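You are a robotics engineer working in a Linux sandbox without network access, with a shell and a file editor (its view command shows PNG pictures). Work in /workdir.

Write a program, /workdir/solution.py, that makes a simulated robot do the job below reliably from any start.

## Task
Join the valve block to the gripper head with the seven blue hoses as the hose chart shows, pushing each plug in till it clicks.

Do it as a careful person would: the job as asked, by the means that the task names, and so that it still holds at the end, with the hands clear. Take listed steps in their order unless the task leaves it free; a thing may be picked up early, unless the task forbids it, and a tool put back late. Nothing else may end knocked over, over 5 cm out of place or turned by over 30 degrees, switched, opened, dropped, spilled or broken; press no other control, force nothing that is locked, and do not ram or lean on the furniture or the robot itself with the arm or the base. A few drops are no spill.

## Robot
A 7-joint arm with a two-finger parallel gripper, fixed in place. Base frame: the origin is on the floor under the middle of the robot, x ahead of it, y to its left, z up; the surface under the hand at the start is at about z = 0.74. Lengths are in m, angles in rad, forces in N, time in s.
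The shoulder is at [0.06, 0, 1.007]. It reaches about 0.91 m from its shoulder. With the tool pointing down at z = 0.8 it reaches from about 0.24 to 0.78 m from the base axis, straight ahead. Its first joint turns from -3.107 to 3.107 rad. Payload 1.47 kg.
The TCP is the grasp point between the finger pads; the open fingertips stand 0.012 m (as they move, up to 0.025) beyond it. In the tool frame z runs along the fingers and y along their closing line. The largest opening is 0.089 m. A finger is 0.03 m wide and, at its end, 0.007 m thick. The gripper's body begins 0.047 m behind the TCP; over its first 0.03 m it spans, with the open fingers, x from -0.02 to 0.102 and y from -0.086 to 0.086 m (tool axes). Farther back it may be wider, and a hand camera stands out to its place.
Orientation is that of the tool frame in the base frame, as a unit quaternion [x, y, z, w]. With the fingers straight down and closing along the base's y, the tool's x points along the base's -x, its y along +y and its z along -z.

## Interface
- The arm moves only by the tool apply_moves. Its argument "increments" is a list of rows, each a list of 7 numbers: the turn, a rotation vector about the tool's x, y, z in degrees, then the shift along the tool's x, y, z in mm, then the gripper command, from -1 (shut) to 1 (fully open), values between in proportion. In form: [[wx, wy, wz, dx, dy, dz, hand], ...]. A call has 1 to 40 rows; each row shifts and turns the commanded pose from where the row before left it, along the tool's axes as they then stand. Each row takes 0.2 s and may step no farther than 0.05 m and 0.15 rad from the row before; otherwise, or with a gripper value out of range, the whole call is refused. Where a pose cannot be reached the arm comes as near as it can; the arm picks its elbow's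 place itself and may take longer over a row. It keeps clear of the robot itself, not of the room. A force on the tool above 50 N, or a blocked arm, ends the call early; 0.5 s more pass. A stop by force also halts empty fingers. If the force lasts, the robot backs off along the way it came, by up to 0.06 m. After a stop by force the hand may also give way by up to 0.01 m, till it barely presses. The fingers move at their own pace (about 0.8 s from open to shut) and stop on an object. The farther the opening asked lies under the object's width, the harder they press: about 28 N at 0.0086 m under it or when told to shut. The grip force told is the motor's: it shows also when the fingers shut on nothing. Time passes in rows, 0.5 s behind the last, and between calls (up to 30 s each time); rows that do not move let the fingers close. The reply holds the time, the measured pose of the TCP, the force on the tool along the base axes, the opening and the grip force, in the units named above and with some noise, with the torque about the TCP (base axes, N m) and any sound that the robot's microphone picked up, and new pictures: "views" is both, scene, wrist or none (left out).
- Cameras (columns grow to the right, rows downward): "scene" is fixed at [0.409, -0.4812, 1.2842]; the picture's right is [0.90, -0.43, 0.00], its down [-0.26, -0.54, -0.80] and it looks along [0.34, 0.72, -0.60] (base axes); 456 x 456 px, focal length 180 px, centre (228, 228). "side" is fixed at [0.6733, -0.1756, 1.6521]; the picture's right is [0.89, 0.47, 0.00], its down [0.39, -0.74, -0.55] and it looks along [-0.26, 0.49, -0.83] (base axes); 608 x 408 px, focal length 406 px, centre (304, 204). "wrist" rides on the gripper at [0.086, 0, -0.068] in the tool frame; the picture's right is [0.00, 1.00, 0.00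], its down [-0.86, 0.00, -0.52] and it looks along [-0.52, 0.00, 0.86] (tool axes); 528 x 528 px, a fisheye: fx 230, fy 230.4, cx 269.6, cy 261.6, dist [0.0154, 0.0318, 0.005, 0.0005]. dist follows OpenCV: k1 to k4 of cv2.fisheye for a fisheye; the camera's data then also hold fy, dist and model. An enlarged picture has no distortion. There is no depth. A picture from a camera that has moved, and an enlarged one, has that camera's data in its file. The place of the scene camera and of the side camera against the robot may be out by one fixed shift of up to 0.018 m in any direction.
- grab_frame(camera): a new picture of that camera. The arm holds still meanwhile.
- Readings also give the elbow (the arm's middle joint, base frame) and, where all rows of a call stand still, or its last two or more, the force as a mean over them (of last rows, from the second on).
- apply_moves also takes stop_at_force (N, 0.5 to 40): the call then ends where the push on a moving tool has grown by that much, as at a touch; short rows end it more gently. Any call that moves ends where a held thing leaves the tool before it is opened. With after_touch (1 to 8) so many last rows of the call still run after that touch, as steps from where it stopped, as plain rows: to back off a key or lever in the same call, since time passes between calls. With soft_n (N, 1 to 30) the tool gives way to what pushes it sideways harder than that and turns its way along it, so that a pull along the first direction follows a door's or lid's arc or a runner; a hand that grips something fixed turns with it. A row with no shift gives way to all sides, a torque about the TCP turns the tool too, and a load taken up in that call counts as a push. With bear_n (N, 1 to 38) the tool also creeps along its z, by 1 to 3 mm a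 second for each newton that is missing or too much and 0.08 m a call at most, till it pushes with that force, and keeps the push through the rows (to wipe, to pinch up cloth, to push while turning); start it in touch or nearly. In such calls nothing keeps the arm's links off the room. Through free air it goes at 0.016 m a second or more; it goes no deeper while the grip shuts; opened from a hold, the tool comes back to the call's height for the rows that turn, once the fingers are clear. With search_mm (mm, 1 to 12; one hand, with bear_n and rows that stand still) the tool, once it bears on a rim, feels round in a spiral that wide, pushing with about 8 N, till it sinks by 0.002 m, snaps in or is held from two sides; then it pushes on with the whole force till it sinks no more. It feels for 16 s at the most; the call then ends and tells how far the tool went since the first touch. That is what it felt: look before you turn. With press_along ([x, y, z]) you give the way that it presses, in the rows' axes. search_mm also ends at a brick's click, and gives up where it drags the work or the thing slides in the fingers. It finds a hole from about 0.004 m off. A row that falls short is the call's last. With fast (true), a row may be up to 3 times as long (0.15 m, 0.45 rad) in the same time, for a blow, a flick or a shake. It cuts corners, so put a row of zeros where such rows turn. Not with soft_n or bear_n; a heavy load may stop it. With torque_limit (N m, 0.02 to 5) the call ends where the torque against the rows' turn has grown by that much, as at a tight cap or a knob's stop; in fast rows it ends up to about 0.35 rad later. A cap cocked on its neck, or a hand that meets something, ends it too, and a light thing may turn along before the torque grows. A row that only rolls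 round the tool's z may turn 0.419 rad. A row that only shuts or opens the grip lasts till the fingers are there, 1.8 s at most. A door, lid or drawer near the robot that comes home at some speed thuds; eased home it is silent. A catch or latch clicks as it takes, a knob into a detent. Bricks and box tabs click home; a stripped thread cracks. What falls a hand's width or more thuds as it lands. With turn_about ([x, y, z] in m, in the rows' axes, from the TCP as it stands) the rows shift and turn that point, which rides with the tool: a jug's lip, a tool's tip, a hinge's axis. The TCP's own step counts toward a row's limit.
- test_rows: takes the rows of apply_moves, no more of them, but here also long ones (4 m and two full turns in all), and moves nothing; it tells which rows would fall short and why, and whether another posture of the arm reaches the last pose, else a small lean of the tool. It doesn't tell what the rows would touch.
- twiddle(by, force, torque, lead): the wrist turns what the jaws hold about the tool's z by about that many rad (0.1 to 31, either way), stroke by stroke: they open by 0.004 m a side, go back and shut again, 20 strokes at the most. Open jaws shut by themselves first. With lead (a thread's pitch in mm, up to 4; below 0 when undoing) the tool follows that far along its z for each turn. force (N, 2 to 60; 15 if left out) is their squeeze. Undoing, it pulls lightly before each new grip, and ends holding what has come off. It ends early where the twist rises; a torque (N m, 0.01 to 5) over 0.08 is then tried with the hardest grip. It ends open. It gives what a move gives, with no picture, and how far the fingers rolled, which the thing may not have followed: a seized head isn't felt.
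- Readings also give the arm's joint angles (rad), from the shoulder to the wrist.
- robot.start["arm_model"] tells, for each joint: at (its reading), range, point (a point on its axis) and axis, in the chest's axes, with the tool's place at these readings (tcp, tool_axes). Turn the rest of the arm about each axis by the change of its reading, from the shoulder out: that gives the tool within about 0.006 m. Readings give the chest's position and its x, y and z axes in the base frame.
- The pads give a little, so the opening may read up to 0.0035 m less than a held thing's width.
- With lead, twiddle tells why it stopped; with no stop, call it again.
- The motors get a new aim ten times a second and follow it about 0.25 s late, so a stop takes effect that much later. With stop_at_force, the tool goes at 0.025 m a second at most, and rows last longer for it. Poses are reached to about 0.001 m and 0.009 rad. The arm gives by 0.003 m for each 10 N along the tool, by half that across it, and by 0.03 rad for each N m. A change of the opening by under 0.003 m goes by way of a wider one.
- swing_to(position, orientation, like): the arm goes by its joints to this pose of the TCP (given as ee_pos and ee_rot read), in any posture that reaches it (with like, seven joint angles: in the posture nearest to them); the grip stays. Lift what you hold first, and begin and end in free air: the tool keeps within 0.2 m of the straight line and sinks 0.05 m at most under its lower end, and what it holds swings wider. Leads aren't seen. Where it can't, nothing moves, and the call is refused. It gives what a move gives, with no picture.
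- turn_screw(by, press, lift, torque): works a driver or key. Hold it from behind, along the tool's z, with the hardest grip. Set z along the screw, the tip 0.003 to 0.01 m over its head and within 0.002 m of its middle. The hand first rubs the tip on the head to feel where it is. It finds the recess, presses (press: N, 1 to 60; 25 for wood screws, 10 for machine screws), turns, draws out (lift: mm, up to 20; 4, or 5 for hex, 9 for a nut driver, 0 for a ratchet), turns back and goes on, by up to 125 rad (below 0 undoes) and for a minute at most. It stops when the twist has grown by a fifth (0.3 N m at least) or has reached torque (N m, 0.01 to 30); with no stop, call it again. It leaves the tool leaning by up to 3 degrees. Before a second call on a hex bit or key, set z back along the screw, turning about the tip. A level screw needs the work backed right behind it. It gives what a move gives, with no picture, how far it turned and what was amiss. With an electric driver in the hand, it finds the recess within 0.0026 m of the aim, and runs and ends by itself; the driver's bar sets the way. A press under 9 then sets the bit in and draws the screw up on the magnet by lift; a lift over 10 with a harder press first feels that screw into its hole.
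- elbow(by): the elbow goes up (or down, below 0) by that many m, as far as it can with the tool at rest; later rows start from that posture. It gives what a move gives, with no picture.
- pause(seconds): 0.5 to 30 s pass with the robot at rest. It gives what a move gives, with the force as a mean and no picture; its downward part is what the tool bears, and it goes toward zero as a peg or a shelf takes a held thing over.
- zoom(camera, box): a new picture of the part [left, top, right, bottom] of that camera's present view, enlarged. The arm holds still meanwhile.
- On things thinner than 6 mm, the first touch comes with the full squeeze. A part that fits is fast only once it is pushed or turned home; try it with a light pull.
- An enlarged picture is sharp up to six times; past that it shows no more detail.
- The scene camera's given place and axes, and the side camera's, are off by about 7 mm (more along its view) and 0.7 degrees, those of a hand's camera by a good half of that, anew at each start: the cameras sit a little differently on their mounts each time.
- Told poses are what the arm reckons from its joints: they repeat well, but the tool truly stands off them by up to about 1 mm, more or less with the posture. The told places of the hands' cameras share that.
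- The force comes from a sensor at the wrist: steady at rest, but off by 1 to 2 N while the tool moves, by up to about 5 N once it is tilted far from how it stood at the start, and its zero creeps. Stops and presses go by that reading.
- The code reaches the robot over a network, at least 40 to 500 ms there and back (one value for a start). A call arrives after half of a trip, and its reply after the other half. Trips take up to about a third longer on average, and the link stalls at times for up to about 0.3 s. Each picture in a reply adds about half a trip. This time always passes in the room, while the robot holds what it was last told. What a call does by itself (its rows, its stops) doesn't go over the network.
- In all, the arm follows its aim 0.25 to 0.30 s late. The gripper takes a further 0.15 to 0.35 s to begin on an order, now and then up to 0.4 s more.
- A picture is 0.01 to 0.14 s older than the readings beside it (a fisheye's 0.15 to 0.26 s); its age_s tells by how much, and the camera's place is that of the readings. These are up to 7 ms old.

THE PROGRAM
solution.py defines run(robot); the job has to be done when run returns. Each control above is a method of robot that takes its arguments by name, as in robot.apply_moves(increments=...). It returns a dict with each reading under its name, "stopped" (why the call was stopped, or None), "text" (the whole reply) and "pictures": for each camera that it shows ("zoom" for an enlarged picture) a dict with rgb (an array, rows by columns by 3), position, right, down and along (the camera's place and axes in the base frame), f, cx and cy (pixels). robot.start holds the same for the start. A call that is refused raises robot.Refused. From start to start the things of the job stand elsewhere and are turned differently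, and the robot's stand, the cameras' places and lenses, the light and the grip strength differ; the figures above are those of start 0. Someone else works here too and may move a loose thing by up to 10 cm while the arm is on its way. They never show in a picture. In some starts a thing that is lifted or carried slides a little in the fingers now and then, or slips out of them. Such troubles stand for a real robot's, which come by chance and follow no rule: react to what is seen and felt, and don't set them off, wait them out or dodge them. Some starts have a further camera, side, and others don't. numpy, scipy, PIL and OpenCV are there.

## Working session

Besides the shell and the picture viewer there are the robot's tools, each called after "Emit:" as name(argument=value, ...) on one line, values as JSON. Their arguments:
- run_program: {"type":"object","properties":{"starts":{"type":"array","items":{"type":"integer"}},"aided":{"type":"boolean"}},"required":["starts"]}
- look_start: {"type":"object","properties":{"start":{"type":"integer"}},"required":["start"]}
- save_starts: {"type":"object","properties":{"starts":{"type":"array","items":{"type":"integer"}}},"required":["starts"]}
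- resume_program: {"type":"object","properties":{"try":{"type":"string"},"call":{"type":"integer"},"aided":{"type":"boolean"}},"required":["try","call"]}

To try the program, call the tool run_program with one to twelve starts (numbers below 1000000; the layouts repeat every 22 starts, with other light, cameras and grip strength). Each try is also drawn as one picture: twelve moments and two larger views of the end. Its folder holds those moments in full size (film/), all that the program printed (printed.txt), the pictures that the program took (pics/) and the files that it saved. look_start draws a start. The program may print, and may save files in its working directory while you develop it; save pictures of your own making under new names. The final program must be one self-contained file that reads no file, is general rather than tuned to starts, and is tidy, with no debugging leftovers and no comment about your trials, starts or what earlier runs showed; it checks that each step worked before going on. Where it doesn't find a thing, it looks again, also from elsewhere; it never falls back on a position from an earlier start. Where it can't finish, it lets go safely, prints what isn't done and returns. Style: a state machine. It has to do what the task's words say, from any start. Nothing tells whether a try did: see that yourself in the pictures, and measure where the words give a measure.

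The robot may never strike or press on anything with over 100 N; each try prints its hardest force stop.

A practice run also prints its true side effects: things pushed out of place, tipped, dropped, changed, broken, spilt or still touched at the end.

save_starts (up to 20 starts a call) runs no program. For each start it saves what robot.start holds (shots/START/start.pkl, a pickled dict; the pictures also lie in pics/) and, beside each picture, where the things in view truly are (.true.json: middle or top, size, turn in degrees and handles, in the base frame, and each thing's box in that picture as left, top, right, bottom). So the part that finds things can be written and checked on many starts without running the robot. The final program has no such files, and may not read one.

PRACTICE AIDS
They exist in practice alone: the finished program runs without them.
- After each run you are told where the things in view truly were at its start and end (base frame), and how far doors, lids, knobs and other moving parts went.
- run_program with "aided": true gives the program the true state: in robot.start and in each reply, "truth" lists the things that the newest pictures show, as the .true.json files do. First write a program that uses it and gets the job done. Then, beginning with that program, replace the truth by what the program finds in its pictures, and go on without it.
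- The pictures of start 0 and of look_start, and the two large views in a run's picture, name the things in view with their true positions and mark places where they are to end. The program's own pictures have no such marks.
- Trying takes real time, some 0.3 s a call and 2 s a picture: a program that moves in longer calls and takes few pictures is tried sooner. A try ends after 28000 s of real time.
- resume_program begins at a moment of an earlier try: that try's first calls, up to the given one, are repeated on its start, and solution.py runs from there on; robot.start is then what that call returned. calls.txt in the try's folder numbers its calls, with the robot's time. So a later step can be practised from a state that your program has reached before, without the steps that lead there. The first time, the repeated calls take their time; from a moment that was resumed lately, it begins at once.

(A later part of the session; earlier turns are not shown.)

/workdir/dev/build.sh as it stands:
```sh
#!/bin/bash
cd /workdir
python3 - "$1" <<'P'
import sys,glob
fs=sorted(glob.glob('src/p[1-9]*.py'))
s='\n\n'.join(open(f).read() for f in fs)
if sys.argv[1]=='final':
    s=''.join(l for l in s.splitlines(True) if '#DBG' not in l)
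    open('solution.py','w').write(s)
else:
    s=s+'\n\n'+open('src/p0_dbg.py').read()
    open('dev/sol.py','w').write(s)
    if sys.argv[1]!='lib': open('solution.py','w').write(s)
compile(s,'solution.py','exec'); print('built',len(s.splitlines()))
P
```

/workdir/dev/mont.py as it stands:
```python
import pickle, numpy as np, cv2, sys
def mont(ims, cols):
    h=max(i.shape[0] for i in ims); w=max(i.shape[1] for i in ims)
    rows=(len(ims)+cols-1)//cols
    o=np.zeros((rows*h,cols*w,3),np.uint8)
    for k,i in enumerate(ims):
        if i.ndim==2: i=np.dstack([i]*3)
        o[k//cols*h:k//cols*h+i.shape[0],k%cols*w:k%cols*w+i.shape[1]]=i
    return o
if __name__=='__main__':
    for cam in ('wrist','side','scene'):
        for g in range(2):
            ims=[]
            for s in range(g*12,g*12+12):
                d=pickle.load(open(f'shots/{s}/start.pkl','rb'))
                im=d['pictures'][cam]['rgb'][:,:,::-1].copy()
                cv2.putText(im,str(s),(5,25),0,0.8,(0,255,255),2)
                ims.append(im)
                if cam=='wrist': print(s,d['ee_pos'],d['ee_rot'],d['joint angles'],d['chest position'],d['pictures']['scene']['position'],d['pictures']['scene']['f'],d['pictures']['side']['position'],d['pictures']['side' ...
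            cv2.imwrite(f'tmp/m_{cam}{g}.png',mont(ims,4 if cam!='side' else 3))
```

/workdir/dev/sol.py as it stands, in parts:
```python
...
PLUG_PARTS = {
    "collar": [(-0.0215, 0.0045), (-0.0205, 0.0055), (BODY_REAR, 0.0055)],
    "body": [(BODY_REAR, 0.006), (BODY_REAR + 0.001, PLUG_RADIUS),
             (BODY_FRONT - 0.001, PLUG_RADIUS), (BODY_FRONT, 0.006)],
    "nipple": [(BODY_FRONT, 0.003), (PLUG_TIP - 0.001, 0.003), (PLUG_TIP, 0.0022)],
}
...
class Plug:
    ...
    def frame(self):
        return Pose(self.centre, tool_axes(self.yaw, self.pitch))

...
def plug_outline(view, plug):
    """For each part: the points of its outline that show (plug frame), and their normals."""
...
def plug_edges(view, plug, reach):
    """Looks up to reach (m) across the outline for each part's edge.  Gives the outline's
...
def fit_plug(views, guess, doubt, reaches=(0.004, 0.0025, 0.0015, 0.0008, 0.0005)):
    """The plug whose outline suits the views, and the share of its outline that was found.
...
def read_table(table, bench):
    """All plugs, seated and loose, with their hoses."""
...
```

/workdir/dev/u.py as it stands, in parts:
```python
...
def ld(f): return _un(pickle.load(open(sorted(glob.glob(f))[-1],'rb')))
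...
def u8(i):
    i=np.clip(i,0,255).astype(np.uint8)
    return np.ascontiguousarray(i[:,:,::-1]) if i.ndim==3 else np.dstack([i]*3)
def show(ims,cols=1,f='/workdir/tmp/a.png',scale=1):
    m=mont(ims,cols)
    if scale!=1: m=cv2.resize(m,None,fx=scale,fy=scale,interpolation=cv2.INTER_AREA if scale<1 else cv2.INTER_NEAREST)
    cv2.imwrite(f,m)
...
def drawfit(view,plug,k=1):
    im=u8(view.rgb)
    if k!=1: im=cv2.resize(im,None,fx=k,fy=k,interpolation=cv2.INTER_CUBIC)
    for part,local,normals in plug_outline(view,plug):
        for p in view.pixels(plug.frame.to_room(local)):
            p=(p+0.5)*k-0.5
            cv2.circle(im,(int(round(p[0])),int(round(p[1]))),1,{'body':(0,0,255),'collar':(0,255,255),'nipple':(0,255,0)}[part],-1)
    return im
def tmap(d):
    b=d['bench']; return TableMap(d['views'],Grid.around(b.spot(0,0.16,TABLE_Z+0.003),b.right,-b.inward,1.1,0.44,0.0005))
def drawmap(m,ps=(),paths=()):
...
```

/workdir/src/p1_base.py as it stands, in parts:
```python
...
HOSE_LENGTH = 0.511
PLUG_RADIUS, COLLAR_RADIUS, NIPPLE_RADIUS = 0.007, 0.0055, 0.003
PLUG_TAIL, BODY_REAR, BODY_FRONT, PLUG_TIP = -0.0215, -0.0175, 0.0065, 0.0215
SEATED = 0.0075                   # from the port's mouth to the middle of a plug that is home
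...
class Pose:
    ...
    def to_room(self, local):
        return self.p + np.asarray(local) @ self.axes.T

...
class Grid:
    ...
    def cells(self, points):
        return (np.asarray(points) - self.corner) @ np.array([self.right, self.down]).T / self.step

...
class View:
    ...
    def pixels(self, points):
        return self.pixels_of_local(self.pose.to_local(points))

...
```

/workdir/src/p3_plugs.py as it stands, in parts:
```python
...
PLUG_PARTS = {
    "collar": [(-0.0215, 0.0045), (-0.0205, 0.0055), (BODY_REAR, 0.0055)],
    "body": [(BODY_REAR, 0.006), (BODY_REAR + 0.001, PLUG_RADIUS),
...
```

```bash
cd /workdir; sed -n '/STATE look/,$p' runs/011_start2/log.txt | cut -c1-230; grep -E "hover fit|in hand|pushed|pulled|grip |snap" runs/011_start9/log.txt | cut -c1-200;  grep -E "hover fit|CHOSE" runs/011_start18/log.txt | cut -c1-200; grep HOSE runs/011_start9/log.txt | tail -7
```

```text
   30 STATE look
   31    . 36.4000 [ 0.2788 -0.2391  1.1624] F [ 0.   0.2 -0.1] w 0.0140 [-0.3 -0.8 -0.3  2.1 -0.3  1.5  0.3]   
   32    . 37.2000 [ 0.2789 -0.2395  1.1624] F [ 0.03 -0.02  0.06] w 0.0140 [-0.3 -0.8 -0.3  2.1 -0.3  1.5  0.3]   
   32 CHECKPOINT t 37.2000
   32 DUMP d001_state.pkl
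   39 DUMP d002_over.pkl
   40   HOSE (-0.358 0.275   97) (0.186 0.213  -82) len 0.508 cost 0.7 sure 10.2
   40   HOSE (-0.194 0.061   95) (0.350 0.019  -89) len 0.506 cost 0.8 sure 18.8
   40   HOSE (-0.237 0.271   91) (0.310 0.264  -91) len 0.507 cost 0.4 sure 19.2
   40   HOSE (-0.328 0.173   93) (0.218 0.147  -88) len 0.508 cost 0.3 sure 19.2
   40   HOSE (-0.230 0.205   92) (0.317 0.183  -88) len 0.507 cost 0.4 sure 19.1
   40   HOSE (-0.243 0.132   91) (0.303 0.123  -90) len 0.506 cost 0.7 sure 18.9
   40   HOSE (-0.375 0.014   88) (0.071 0.217 -156) len 0.509 cost 0.1 sure 19.2
   40 STATE choose
   40 CHOSE (0, 6) [-0.2297  0.2046  0.007 ]
   40 STATE take
   42    . 44.6000 [ 0.4279 -0.0825  0.8769] F [-0.1  0.4  0.5] w 0.0400 [ 0.5 -0.2 -0.7  2.5 -0.2  0.8 -0.9]   
   43    . 45.5000 [ 0.4277 -0.0827  0.8767] F [-0.11  0.1   0.28] w 0.0400 [ 0.5 -0.2 -0.7  2.5 -0.2  0.8 -0.9]   
   44    . 47.1000 [ 0.4727 -0.1251  0.8074] F [0.  0.  0.5] w 0.0400 [ 0.5  0.2 -0.8  2.4  0.3  0.6 -1.4]   
   44    . 48.0000 [ 0.4725 -0.1247  0.8074] F [0.   0.04 0.07] w 0.0400 [ 0.5  0.2 -0.8  2.4  0.3  0.6 -1.4]   
   45 hover fit 0.9064 [-0.0024  0.     -0.0009] [-0.4612 -2.9329]
   45 DUMP d003_hover.pkl
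   45 grip 0.0524 0.0260 [0.0671 0.    ] 0.0013
   46    . 49.7000 [ 0.4726 -0.1247  0.8075] F [-0.06  0.11  0.02] w 0.0260 [ 0.5  0.2 -0.8  2.4  0.3  0.6 -1.4]   
   46    . 50.6000 [ 0.4705 -0.124   0.7837] F [-0.4  0.1  0.2] w 0.0260 [ 0.5  0.3 -0.7  2.4  0.3  0.6 -1.3]   
   47    . 52.0000 [ 0.4712 -0.124   0.7661] F [0.1 0.2 0.2] w 0.0260 [ 0.5  0.3 -0.7  2.4  0.4  0.5 -1.4]   
   48    . 53.3000 [ 0.4713 -0.1241  0.7663] F [0.   0.18 0.42] w 0.0136 [ 0.5  0.3 -0.7  2.4  0.4  0.5 -1.4]   
   48 in hand 0.8217 0.0136 [ 0.0091 -0.0005  0.0202] [ 0.0077 -0.      0.0209] [0.0585 2.9317] [0.7665 2.2646]
   48 DUMP d004_hand.pkl
   48 STATE carry
   54    . 58.0000 [ 0.4365 -0.3306  0.8084] F [ 0.1  0.1 -0.2] w 0.0140 [ 0.2  0.5 -1.   2.1  0.6  0.7 -0.4]   
   55 in hand 0.6795 0.0140 [ 0.0091 -0.0005  0.0202] [ 0.0081 -0.0002  0.0202] [0.0585 2.9317] [0.316  1.4269]
   55 DUMP d005_hand.pkl
   56    . 59.1000 [ 0.4623 -0.3566  0.8082] F [ 0.  -0.4  0.2] w 0.0136 [ 0.1  0.6 -0.9  2.   0.7  0.8 -0.4]   
   58    . 60.2000 [ 0.468  -0.3618  0.8072] F [-0.2  0.   0.1] w 0.0136 [ 0.1  0.6 -0.9  1.9  0.7  0.8 -0.4]   
   62    . 64.0000 [ 0.4779 -0.3715  0.8058] F [-3.81  5.1  -0.35] w 0.0136 [ 0.   0.7 -0.9  1.8  0.7  0.9 -0.4]  [0.0034, -0.0039, 0.0013] stopped in row 3: it sank and bears again, or is held from two sides; 
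   62 pushed [0.1191 0.0138 0.0457]
   46 hover fit 0.8918 [ 0.0003 -0.0001 -0.0008] [-0.8761 -3.1326]
   46 grip 0.1524 0.0200 [-0.1326 -0.    ] 0.0013
   50 in hand 0.8291 0.0136 [0.0098 0.0007 0.0201] [ 0.0082 -0.0003  0.0214] [0.3501 2.9913] [0.0989 2.1415]
   56 in hand 0.8205 0.0141 [0.0098 0.0007 0.0201] [0.0093 0.0001 0.0203] [0.3501 2.9913] [-0.0339  0.6589]
   65    . 77.7000 [0.3779 0.4834 0.8076] F [-4.56 -5.53  0.63] w 0.0136 [ 0.8  0.6  0.3  1.7 -0.2  0.9  0.3] snap [0.007, 0.0075, 0.0018] stopped in row 3: it sank and bears again, or is held from tw
   65 pushed [0.1209 0.0068 0.0474]
   66 pulled [0.1209 0.0067 0.0473]
   82 hover fit 0.8743 [-0.0004 -0.0003 -0.0002] [-0.4607 -2.6748]
   83 grip 0.6330 0.0260 [0.3227 7.    ] 0.0013
   87 in hand 0.8910 0.0141 [0.0099 0.0005 0.0222] [ 0.0089 -0.0003  0.0234] [-0.4858  2.7091] [-0.0218  1.8718]
   93 in hand 0.8141 0.0141 [0.0099 0.0005 0.0222] [0.0099 0.0003 0.0225] [-0.4858  2.7091] [0.0911 0.2702]
  102    . 120.4000 [0.3493 0.5119 0.8105] F [-4.66 -5.45  1.28] w 0.0141 [ 1.   0.6  0.1  1.7 -0.1  0.9  0.3] snap [0.0075, 0.0076, 0.0019] stopped in row 3: it sank and bears again, or is held from 
  102 pushed [0.0805 0.007  0.0481]
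  103 pulled [0.0804 0.0069 0.048 ]
  119 hover fit 0.8596 [ 0.0001 -0.0002 -0.0008] [ 0.2253 -2.6985]
  120 grip 0.0524 0.0260 [0.3015 0.    ] 0.0013
  123 in hand 0.8418 0.0141 [0.0092 0.0002 0.0207] [ 0.0076 -0.0002  0.022 ] [-0.0856  3.2048] [0.2978 3.0315]
  132 in hand 0.8462 0.0141 [0.0092 0.0002 0.0207] [ 0.0087 -0.0001  0.02  ] [-0.0856  3.2048] [0.4955 1.5506]
  141    . 164.5000 [0.3211 0.5406 0.8073] F [-4.37 -5.3   0.33] w 0.0141 [ 1.2  0.6 -0.1  1.6  0.1  0.9  0.3] snap [0.0077, 0.008, 0.0018] stopped in row 3: it sank and bears again, or is held from t
  141 pushed [0.04   0.0071 0.0465]
  142 pulled [0.04   0.0071 0.0465]
  161 hover fit 0.9094 [ 0.0006 -0.0004 -0.0012] [-0.6472 -3.4451]
  161 grip 0.0524 0.0260 [-0.4451  0.    ] 0.0013
  166 in hand 0.7756 0.0141 [0.0094 0.0008 0.0194] [ 0.0079 -0.0002  0.0202] [-0.0177  2.8901] [0.7556 1.8963]
  175 in hand 0.7628 0.0136 [0.0094 0.0008 0.0194] [ 0.0081 -0.0001  0.02  ] [-0.0177  2.8901] [0.2775 1.4881]
  187    . 208.2000 [0.2926 0.5692 0.8068] F [-4.22 -5.87  0.47] w 0.0136 [ 1.5  0.7 -0.4  1.5  0.3  1.   0.2] snap [0.0076, 0.008, 0.0019] stopped in row 3: it sank and bears again, or is held from t
  187 pushed [0.0004 0.0071 0.0472]
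  189 pulled [0.0004 0.0072 0.0471]
  207 hover fit 0.8626 [-0.      0.0001 -0.0002] [-0.2217 -2.4208]
  207 grip 0.0524 0.0260 [0.5792 0.    ] 0.0013
  212 in hand 0.7658 0.0141 [ 0.0103 -0.0003  0.0202] [ 0.0087 -0.      0.0215] [0.0232 2.8222] [0.238  2.1572]
  220 in hand 0.8205 0.0141 [ 0.0103 -0.0003  0.0202] [ 0.0095 -0.0001  0.0205] [0.0232 2.8222] [0.4484 1.2933]
  228 pushed [-0.0402  0.0107  0.0475]
   40 CHOSE (0, 6) [-0.1901  0.2623  0.007 ]
   45 hover fit 0.7953 [-0.0002 -0.0007  0.0018] [ 0.3103 -1.9329]
   76 CHOSE (0, 5) [-0.2378  0.1932  0.007 ]
   81 hover fit 0.8801 [-0.0004 -0.0019 -0.0008] [-0.2477 -3.7991]
  111 CHOSE (0, 4) [-0.2214  0.1164  0.007 ]
  116 hover fit 0.8655 [-0.0006 -0.0004  0.0007] [ 0.0857 -2.0694]
  150 CHOSE (0, 3) [-0.2028  0.058   0.007 ]
  155 hover fit 0.8222 [ 0.0005 -0.0017 -0.0029] [-1.0819 -5.0485]
  201   HOSE 5 (0.222 0.217  -89) len 0.511 cost 0.1 sure 14.0
  201   HOSE 6 (0.324 0.279  -99) len 0.509 cost 0.0 sure 20.1
  201   HOSE 7 (0.364 0.212  -97) len 0.508 cost 0.1 sure 19.6
  201   HOSE (0.209 0.066  -86) (-0.336 0.106   94) len 0.506 cost 0.7 sure 18.5
  201   HOSE (0.137 0.102  -81) (-0.394 0.197   91) len 0.507 cost 0.9 sure 9.2
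  201   HOSE (-0.403 0.047   92) (0.144 0.032  -92) len 0.508 cost 0.3 sure 19.2
  201 CHOSE (0, 2) [-0.3363  0.1061  0.007 ]
```

```bash
cd /workdir/dev && cat >> u.py <<'E'
def overpic(f):
    d=ld(f); m=tmap(d); ps=read_table(m,d['bench'])
    return drawmap(m,ps,[m.cells(p.hose) for k,p in enumerate(ps) if p.mate is None or ps.index(p.mate)>k])
E
python3 -c "
from u import *
a=u8(tmap(ld('/workdir/runs/011_start9/d*over*')).image*190); b=u8(tmap(ld('/workdir/runs/011_start18/d*over*')).image*190)
show([a,b],1,scale=0.6)"; ls ../runs/011_start9/film
```

```text
00_0s.png
01_19s.png
02_32s.png
03_53s.png
04_78s.png
05_96s.png
06_113s.png
07_140s.png
08_166s.png
09_195s.png
10_219s.png
11_250s.pngTraceback (most recent call last):
  File "<string>", line 3, in <module>
    a=u8(tmap(ld('/workdir/runs/011_start9/d*over*')).image*190); b=u8(tmap(ld('/workdir/runs/011_start18/d*over*')).image*190)
         ~~~~^^^^^^^^^^^^^^^^^^^^^^^^^^^^^^^^^^^^^^^^
  File "/workdir/dev/u.py", line 35, in tmap
    b=d['bench']; return TableMap(d['views'],Grid.around(b.spot(0,0.16,TABLE_Z+0.003),b.right,-b.inward,1.1,0.44,0.0005))
      ~^^^^^^^^^
KeyError: 'bench'
```

View /workdir/tmp/a.png

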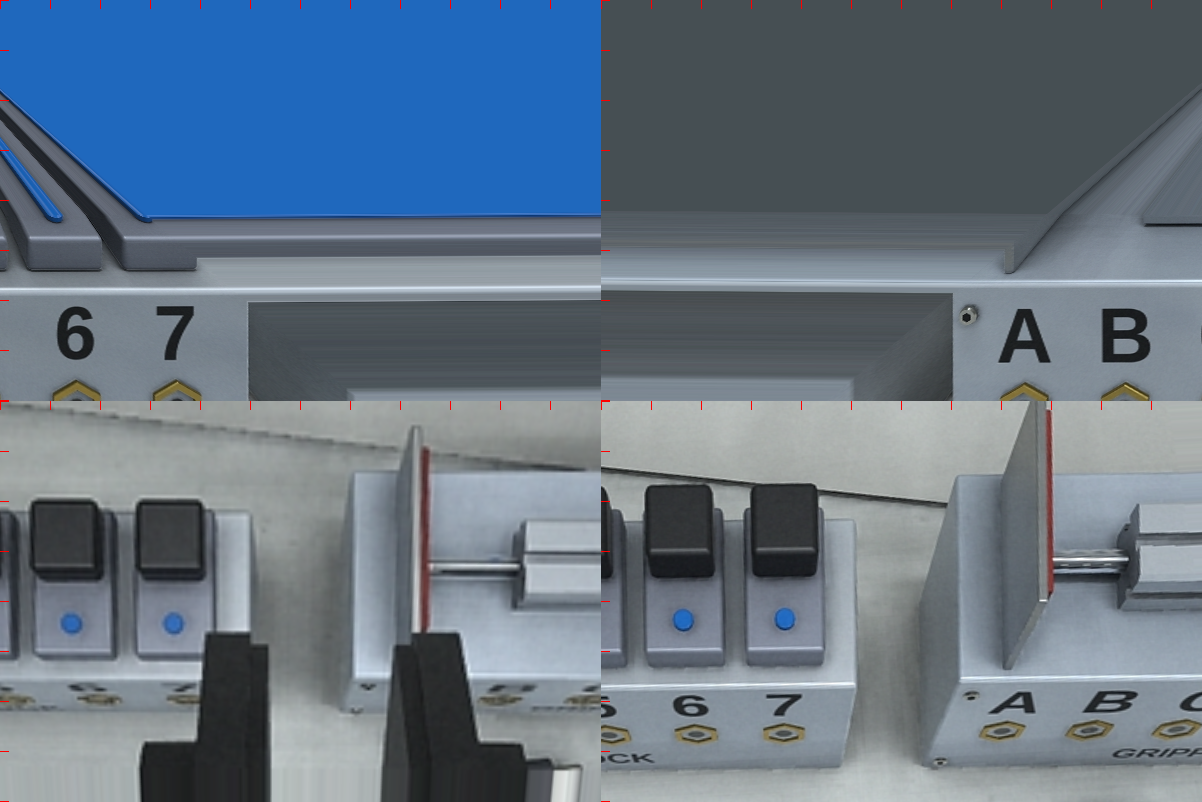

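View /workdir/runs/011_start9/film.png

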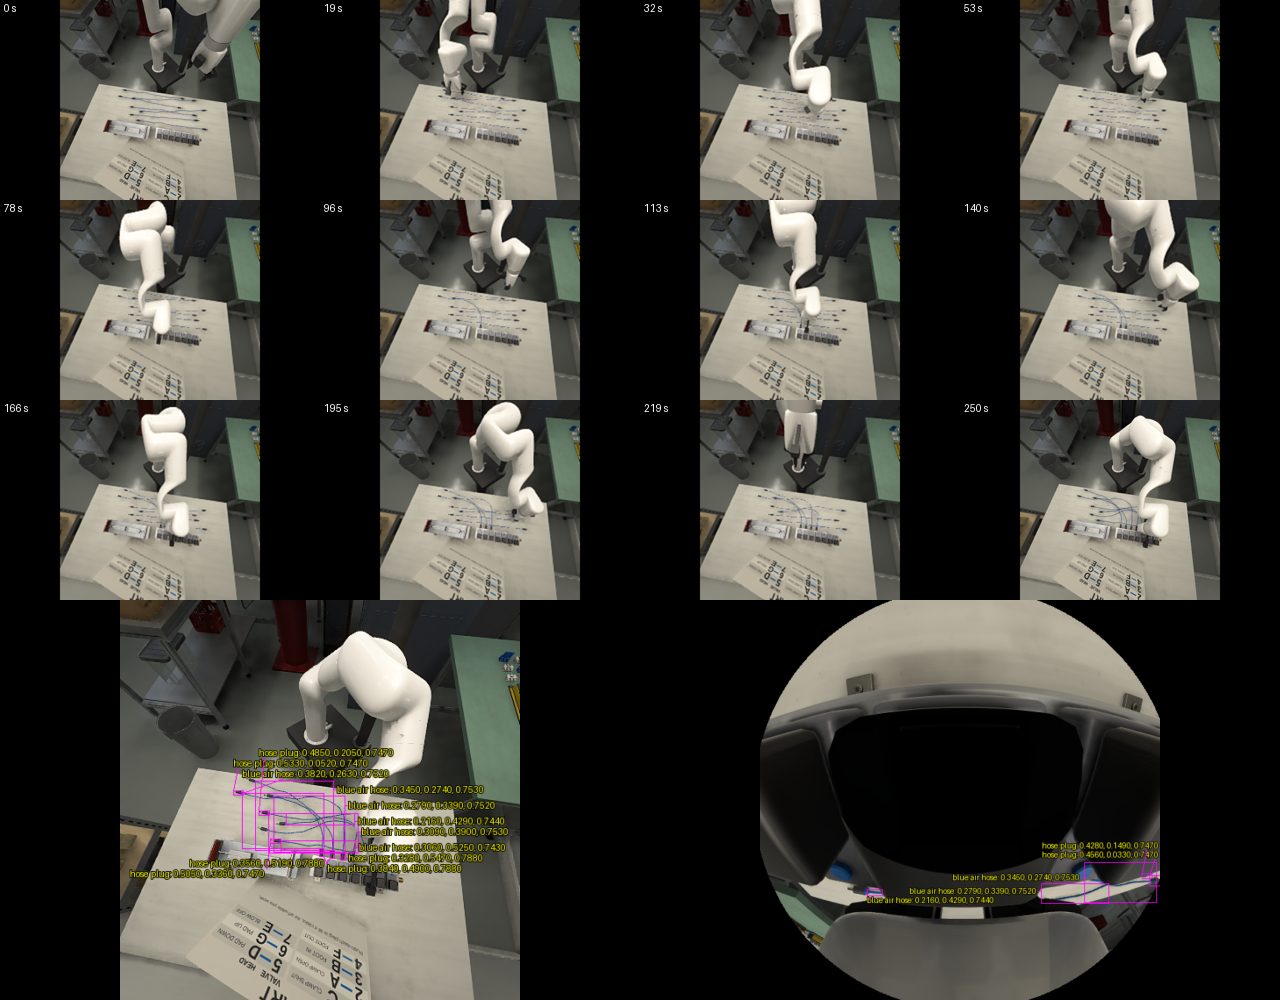

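```bash
cd /workdir/dev && python3 -c "
from u import *
a=u8(tmap(ld('/workdir/runs/011_start9/d*_over*')).image*190); b=u8(tmap(ld('/workdir/runs/011_start18/d*_over*')).image*190)
show([a[:780],b[:780]],1,scale=0.55)"
cat > t11.py <<'E'
from u import *
from scipy.optimize import least_squares
data=[]
for f in sorted(glob.glob('/workdir/runs/011*/d*_hover*')):
    d=ld(f); data.append([d['views'],d['plug']])
for f in sorted(glob.glob('/workdir/runs/011*/d*_hand*'))[::2]:
    d=ld(f); data.append([[d['view']],d['guess']])
names='tail cr cc rear bc front tip nr nc'.split()
x=np.array([-.0215,.0055,.001,-.0175,.001,.0065,.0215,.003,.0009])
def parts(x):
    tail,cr,cc,rear,bc,front,tip,nr,nc=x
    return {'collar':[(tail,cr-cc),(tail+cc,cr),(rear,cr)],'body':[(rear,.007-bc),(rear+bc,.007),(front-bc,.007),(front,.007-bc)],'nipple':[(front,nr),(tip-nc,nr),(tip,nr-nc)]}
turns=np.linspace(0,2*np.pi,40,endpoint=False)
for it in range(6):
    sol.PLUG_PARTS.update(parts(x)); obs=[]
    for e in data:
        g=Plug(e[1].centre,e[1].yaw,0.0)
        e[1],sh=fit_plug(e[0],g,(.004,.004,.004,.1,.002))
        for v in e[0]:
            lab=np.concatenate([[p]*len(pts) for p,pts,_ in plug_outline(v,e[1])])
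            pts,nrm,found,w=plug_edges(v,e[1],0.0006); obs.append((v,e[1],lab,nrm,found,w))
    def res(y):
        P=parts(y); r=[]
        for v,p,lab,nrm,found,w in obs:
            for k in P:
                rings=np.concatenate([np.c_[np.full(40,a),b*np.cos(turns),b*np.sin(turns)] for a,b in P[k]]); px=v.pixels(p.frame.to_room(rings)); m=lab==k
                r.append(((px@nrm[m].T).max(0)-(found[m]*nrm[m]).sum(1))*w[m])
        return np.concatenate(r)/0.00015
    x=least_squares(res,x,loss='cauchy',x_scale=1e-4,diff_step=None,max_nfev=5).x
    x[[0,3,5,6]]-=(x[0]+x[6])/2
    print(dict(zip(names,(x*1000).round(2).tolist())))
sol.PLUG_PARTS.update(parts(x))
for e in data:
    p,sh=fit_plug(e[0],e[1],(.004,.004,.004,.1,.1)); print(len(e[0]),'%.4f %.1f %.2f'%(p.centre[2],np.degrees(p.pitch),sh),end=' | ')
E
python3 t11.py
```

```text
{'tail': -21.51, 'cr': 5.54, 'cc': 0.65, 'rear': -17.56, 'bc': 1.01, 'front': 6.63, 'tip': 21.51, 'nr': 2.96, 'nc': 0.94}
{'tail': -21.47, 'cr': 5.57, 'cc': 0.38, 'rear': -17.68, 'bc': 0.99, 'front': 6.58, 'tip': 21.47, 'nr': 2.94, 'nc': 0.97}
{'tail': -21.47, 'cr': 5.57, 'cc': 0.22, 'rear': -17.79, 'bc': 0.97, 'front': 6.51, 'tip': 21.47, 'nr': 2.93, 'nc': 1.0}
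{'tail': -21.51, 'cr': 5.58, 'cc': 0.15, 'rear': -17.89, 'bc': 0.96, 'front': 6.44, 'tip': 21.51, 'nr': 2.93, 'nc': 1.09}
{'tail': -21.54, 'cr': 5.58, 'cc': 0.08, 'rear': -17.97, 'bc': 0.95, 'front': 6.38, 'tip': 21.54, 'nr': 2.92, 'nc': 1.15}
{'tail': -21.55, 'cr': 5.58, 'cc': 0.04, 'rear': -18.02, 'bc': 0.94, 'front': 6.35, 'tip': 21.55, 'nr': 2.92, 'nc': 1.16}
2 0.7488 0.7 0.82 | 2 0.7460 -1.6 0.89 | 2 0.7476 0.1 0.81 | 2 0.7439 -3.1 0.86 | 2 0.7460 -0.8 0.91 | 2 0.7460 -0.7 0.90 | 2 0.7469 0.7 0.88 | 2 0.7463 -0.5 0.86 | 2 0.7456 -1.3 0.91 | 2 0.7467 0.1 0.85 | 1 0.7451 -1.4 0.87 | 1 0.7466 0.2 0.83 | 1 0.7463 -0.5 0.84 | 1 0.7448 -1.2 0.82 | 1 0.7432 -2.4 0.83 | 1 0.7456 -0.2 0.88 | 1 0.7444 -1.4 0.86 | 1 0.7446 -1.5 0.80 | 1 0.7451 -0.5 0.78 | 
```

View /workdir/tmp/a.png

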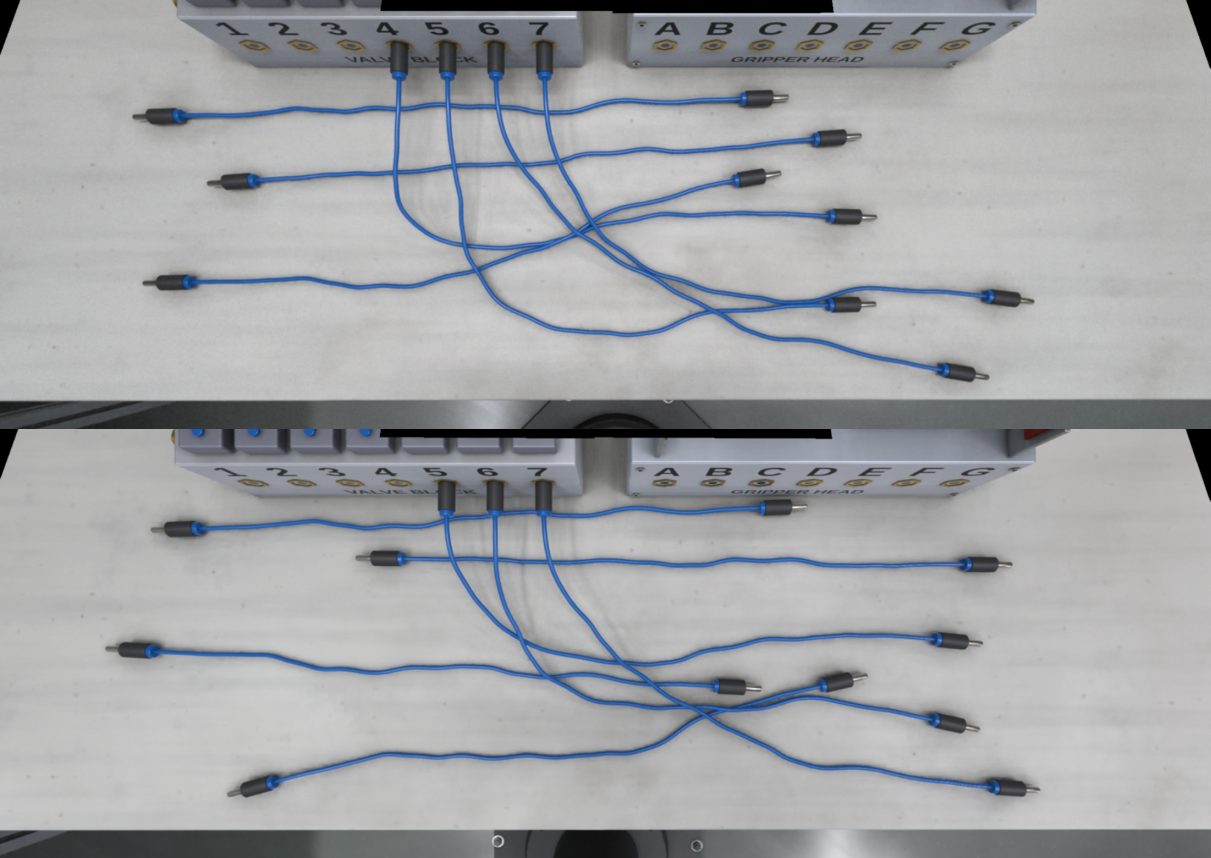

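```bash
cd /workdir/dev && sed -i "s/nr nc'.split/nr nc br'.split/; s/x=np.array(\[-.0215,.0055,.001,-.0175,.001,.0065,.0215,.003,.0009\])/x=np.array([-.0214,.0055,.0001,-.018,.001,.0063,.0214,.0029,.001,.0069])/; s/nr,nc=x/nr,nc,br=x/; s/\.007-bc/br-bc/g; s/,\.007)/,br)/g; s/(.004,.004,.004,.1,.002)/(.004,.004,.00005,.1,.002)/" t11.py && python3 t11.py | tail -3
```

```text
{'tail': -21.57, 'cr': 5.55, 'cc': 0.33, 'rear': -17.78, 'bc': 0.72, 'front': 6.46, 'tip': 21.57, 'nr': 2.9, 'nc': 1.13, 'br': 6.77}
{'tail': -21.56, 'cr': 5.55, 'cc': 0.33, 'rear': -17.77, 'bc': 0.72, 'front': 6.46, 'tip': 21.56, 'nr': 2.9, 'nc': 1.11, 'br': 6.77}
2 0.7489 0.4 0.91 | 2 0.7464 -2.0 0.88 | 2 0.7479 -0.2 0.85 | 2 0.7441 -3.7 0.86 | 2 0.7478 6.9 0.73 | 2 0.7466 -0.8 0.89 | 2 0.7474 0.7 0.87 | 2 0.7465 -0.9 0.85 | 2 0.7461 -1.2 0.92 | 2 0.7472 0.2 0.87 | 1 0.7470 -0.2 0.87 | 1 0.7478 0.8 0.84 | 1 0.7475 0.1 0.85 | 1 0.7463 -0.2 0.85 | 1 0.7450 -0.9 0.84 | 1 0.7469 0.8 0.88 | 1 0.7455 -0.8 0.86 | 1 0.7458 -0.8 0.81 | 1 0.7461 -0.1 0.78 | 
```

```bash
cd /workdir && python3 - <<'E'
s=open('/workdir/src/p3_plugs.py').read()
a=s.index('    "collar"'); b=s.index('}\n',a)
s=s[:a]+'''    "collar": [(PLUG_TAIL, 0.0052), (PLUG_TAIL + 0.0003, 0.00555), (BODY_REAR, 0.00555)],
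    "body": [(BODY_REAR, 0.0061), (BODY_REAR + 0.0007, 0.0068),
             (BODY_FRONT - 0.0007, 0.0068), (BODY_FRONT, 0.0061)],
    "nipple": [(BODY_FRONT, 0.0029), (PLUG_TIP - 0.001, 0.0029), (PLUG_TIP, 0.0019)],
'''+s[b:]
open('/workdir/src/p3_plugs.py','w').write(s)
s=open('/workdir/src/p1_base.py').read()
s=s.replace("PLUG_RADIUS, COLLAR_RADIUS, NIPPLE_RADIUS = 0.007, 0.0055, 0.003","PLUG_RADIUS = 0.007").replace("-0.0215, -0.0175, 0.0065, 0.0215","-0.0215, -0.0178, 0.0065, 0.0216")
open('/workdir/src/p1_base.py','w').write(s)
E
dev/build.sh lib; cd dev; python3 -c "
from u import *
fs=sorted(glob.glob('/workdir/runs/011*/d*_hover*')); ims=[]
for f in fs:
    d=ld(f); b=ld(f[:f.rindex('/')]+'/d*_state*')['bench']
    r=[fit_plug(vs,d['plug'],(.004,.004,z,.1,p)) for vs,z,p in ((d['views'],.004,.1),(d['views'][:1],.00005,.002),(d['views'][1:],.00005,.002),(d['views'][:1],.004,.1),(d['views'][1:],.004,.1))]
    print(f[18:31],[(((p.centre-r[2][0].centre)@p.frame.axes*1000).round(1).tolist(),round(float(np.degrees(p.pitch)),1),round(s,2)) for p,s in r])
    if f in fs[3:5]: ims+=[drawfit(v,r[0][0])[60:470,130:400] for v in d['views']]
show(ims,4)"
```

```text
built 1450
start18/d003_ [([1.3, 0.0, -1.9], 0.4, 0.9), ([0.6, -0.6, 0.0], -0.0, 0.93), ([0.0, 0.0, 0.0], -0.0, 0.9), ([0.3, -0.8, 0.8], -1.0, 0.92), ([0.1, 0.0, -0.0], -1.5, 0.91)]
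start18/d008_ [([-0.4, 0.0, 0.7], -1.9, 0.88), ([-0.2, -0.2, 0.0], -0.0, 0.87), ([0.0, 0.0, 0.0], -0.0, 0.9), ([-0.0, -0.3, -0.4], -0.4, 0.86), ([0.0, 0.0, 0.1], -1.4, 0.91)]
start18/d013_ [([0.4, 0.0, -0.9], -0.1, 0.86), ([-0.0, 0.4, 0.0], -0.0, 0.81), ([0.0, 0.0, 0.0], -0.0, 0.89), ([0.2, 0.2, -0.6], -0.2, 0.85), ([0.0, 0.0, 0.1], -1.3, 0.9)]
start18/d018_ [([-1.5, 0.3, 3.0], -3.5, 0.87), ([-0.8, -0.8, 0.0], -0.0, 0.88), ([0.0, 0.0, 0.0], -0.0, 0.85), ([-0.7, -0.9, -0.3], -0.3, 0.88), ([0.3, -0.0, -0.5], -0.5, 0.87)]
start2/d003_h [([-0.5, 0.0, 0.8], -1.1, 0.9), ([-0.3, -0.2, 0.0], 0.0, 0.9), ([0.0, 0.0, 0.0], -0.0, 0.9), ([-0.6, 0.0, 0.8], -0.4, 0.9), ([-0.2, 0.0, 0.5], -1.0, 0.9)]
start9/d003_h [([-0.1, -0.1, 0.5], -0.6, 0.9), ([0.4, -1.3, -0.0], -0.0, 0.72), ([0.0, 0.0, 0.0], 0.0, 0.83), ([-0.0, -1.0, 0.9], -0.9, 0.71), ([-0.8, -0.0, -0.7], 6.6, 0.77)]
start9/d008_h [([0.3, -0.1, -0.3], 0.7, 0.87), ([0.3, 0.0, 0.0], 0.0, 0.92), ([0.0, 0.0, 0.0], 0.0, 0.86), ([-0.3, 0.5, 1.4], 0.4, 0.88), ([-0.1, 0.0, 0.2], 0.3, 0.86)]
start9/d013_h [([-0.1, 0.1, 0.6], -0.7, 0.86), ([0.4, 0.3, 0.0], 0.0, 0.86), ([0.0, 0.0, 0.0], 0.0, 0.87), ([-0.4, -0.2, 1.8], -0.4, 0.86), ([-0.4, -0.0, 0.8], -0.6, 0.87)]
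start9/d018_h [([-0.3, -0.1, 0.9], -1.1, 0.92), ([0.2, -0.4, 0.0], 0.0, 0.95), ([0.0, 0.0, 0.0], 0.0, 0.89), ([-0.1, -0.2, 0.8], 0.2, 0.96), ([-1.1, -0.0, -0.1], 6.3, 0.8)]
start9/d023_h [([0.1, 0.0, -0.1], 0.2, 0.87), ([0.2, -0.0, 0.0], 0.0, 0.9), ([0.0, 0.0, 0.0], 0.0, 0.84), ([-0.3, 0.3, 1.1], 0.1, 0.91), ([-0.5, -0.0, 0.9], -0.7, 0.84)]
```

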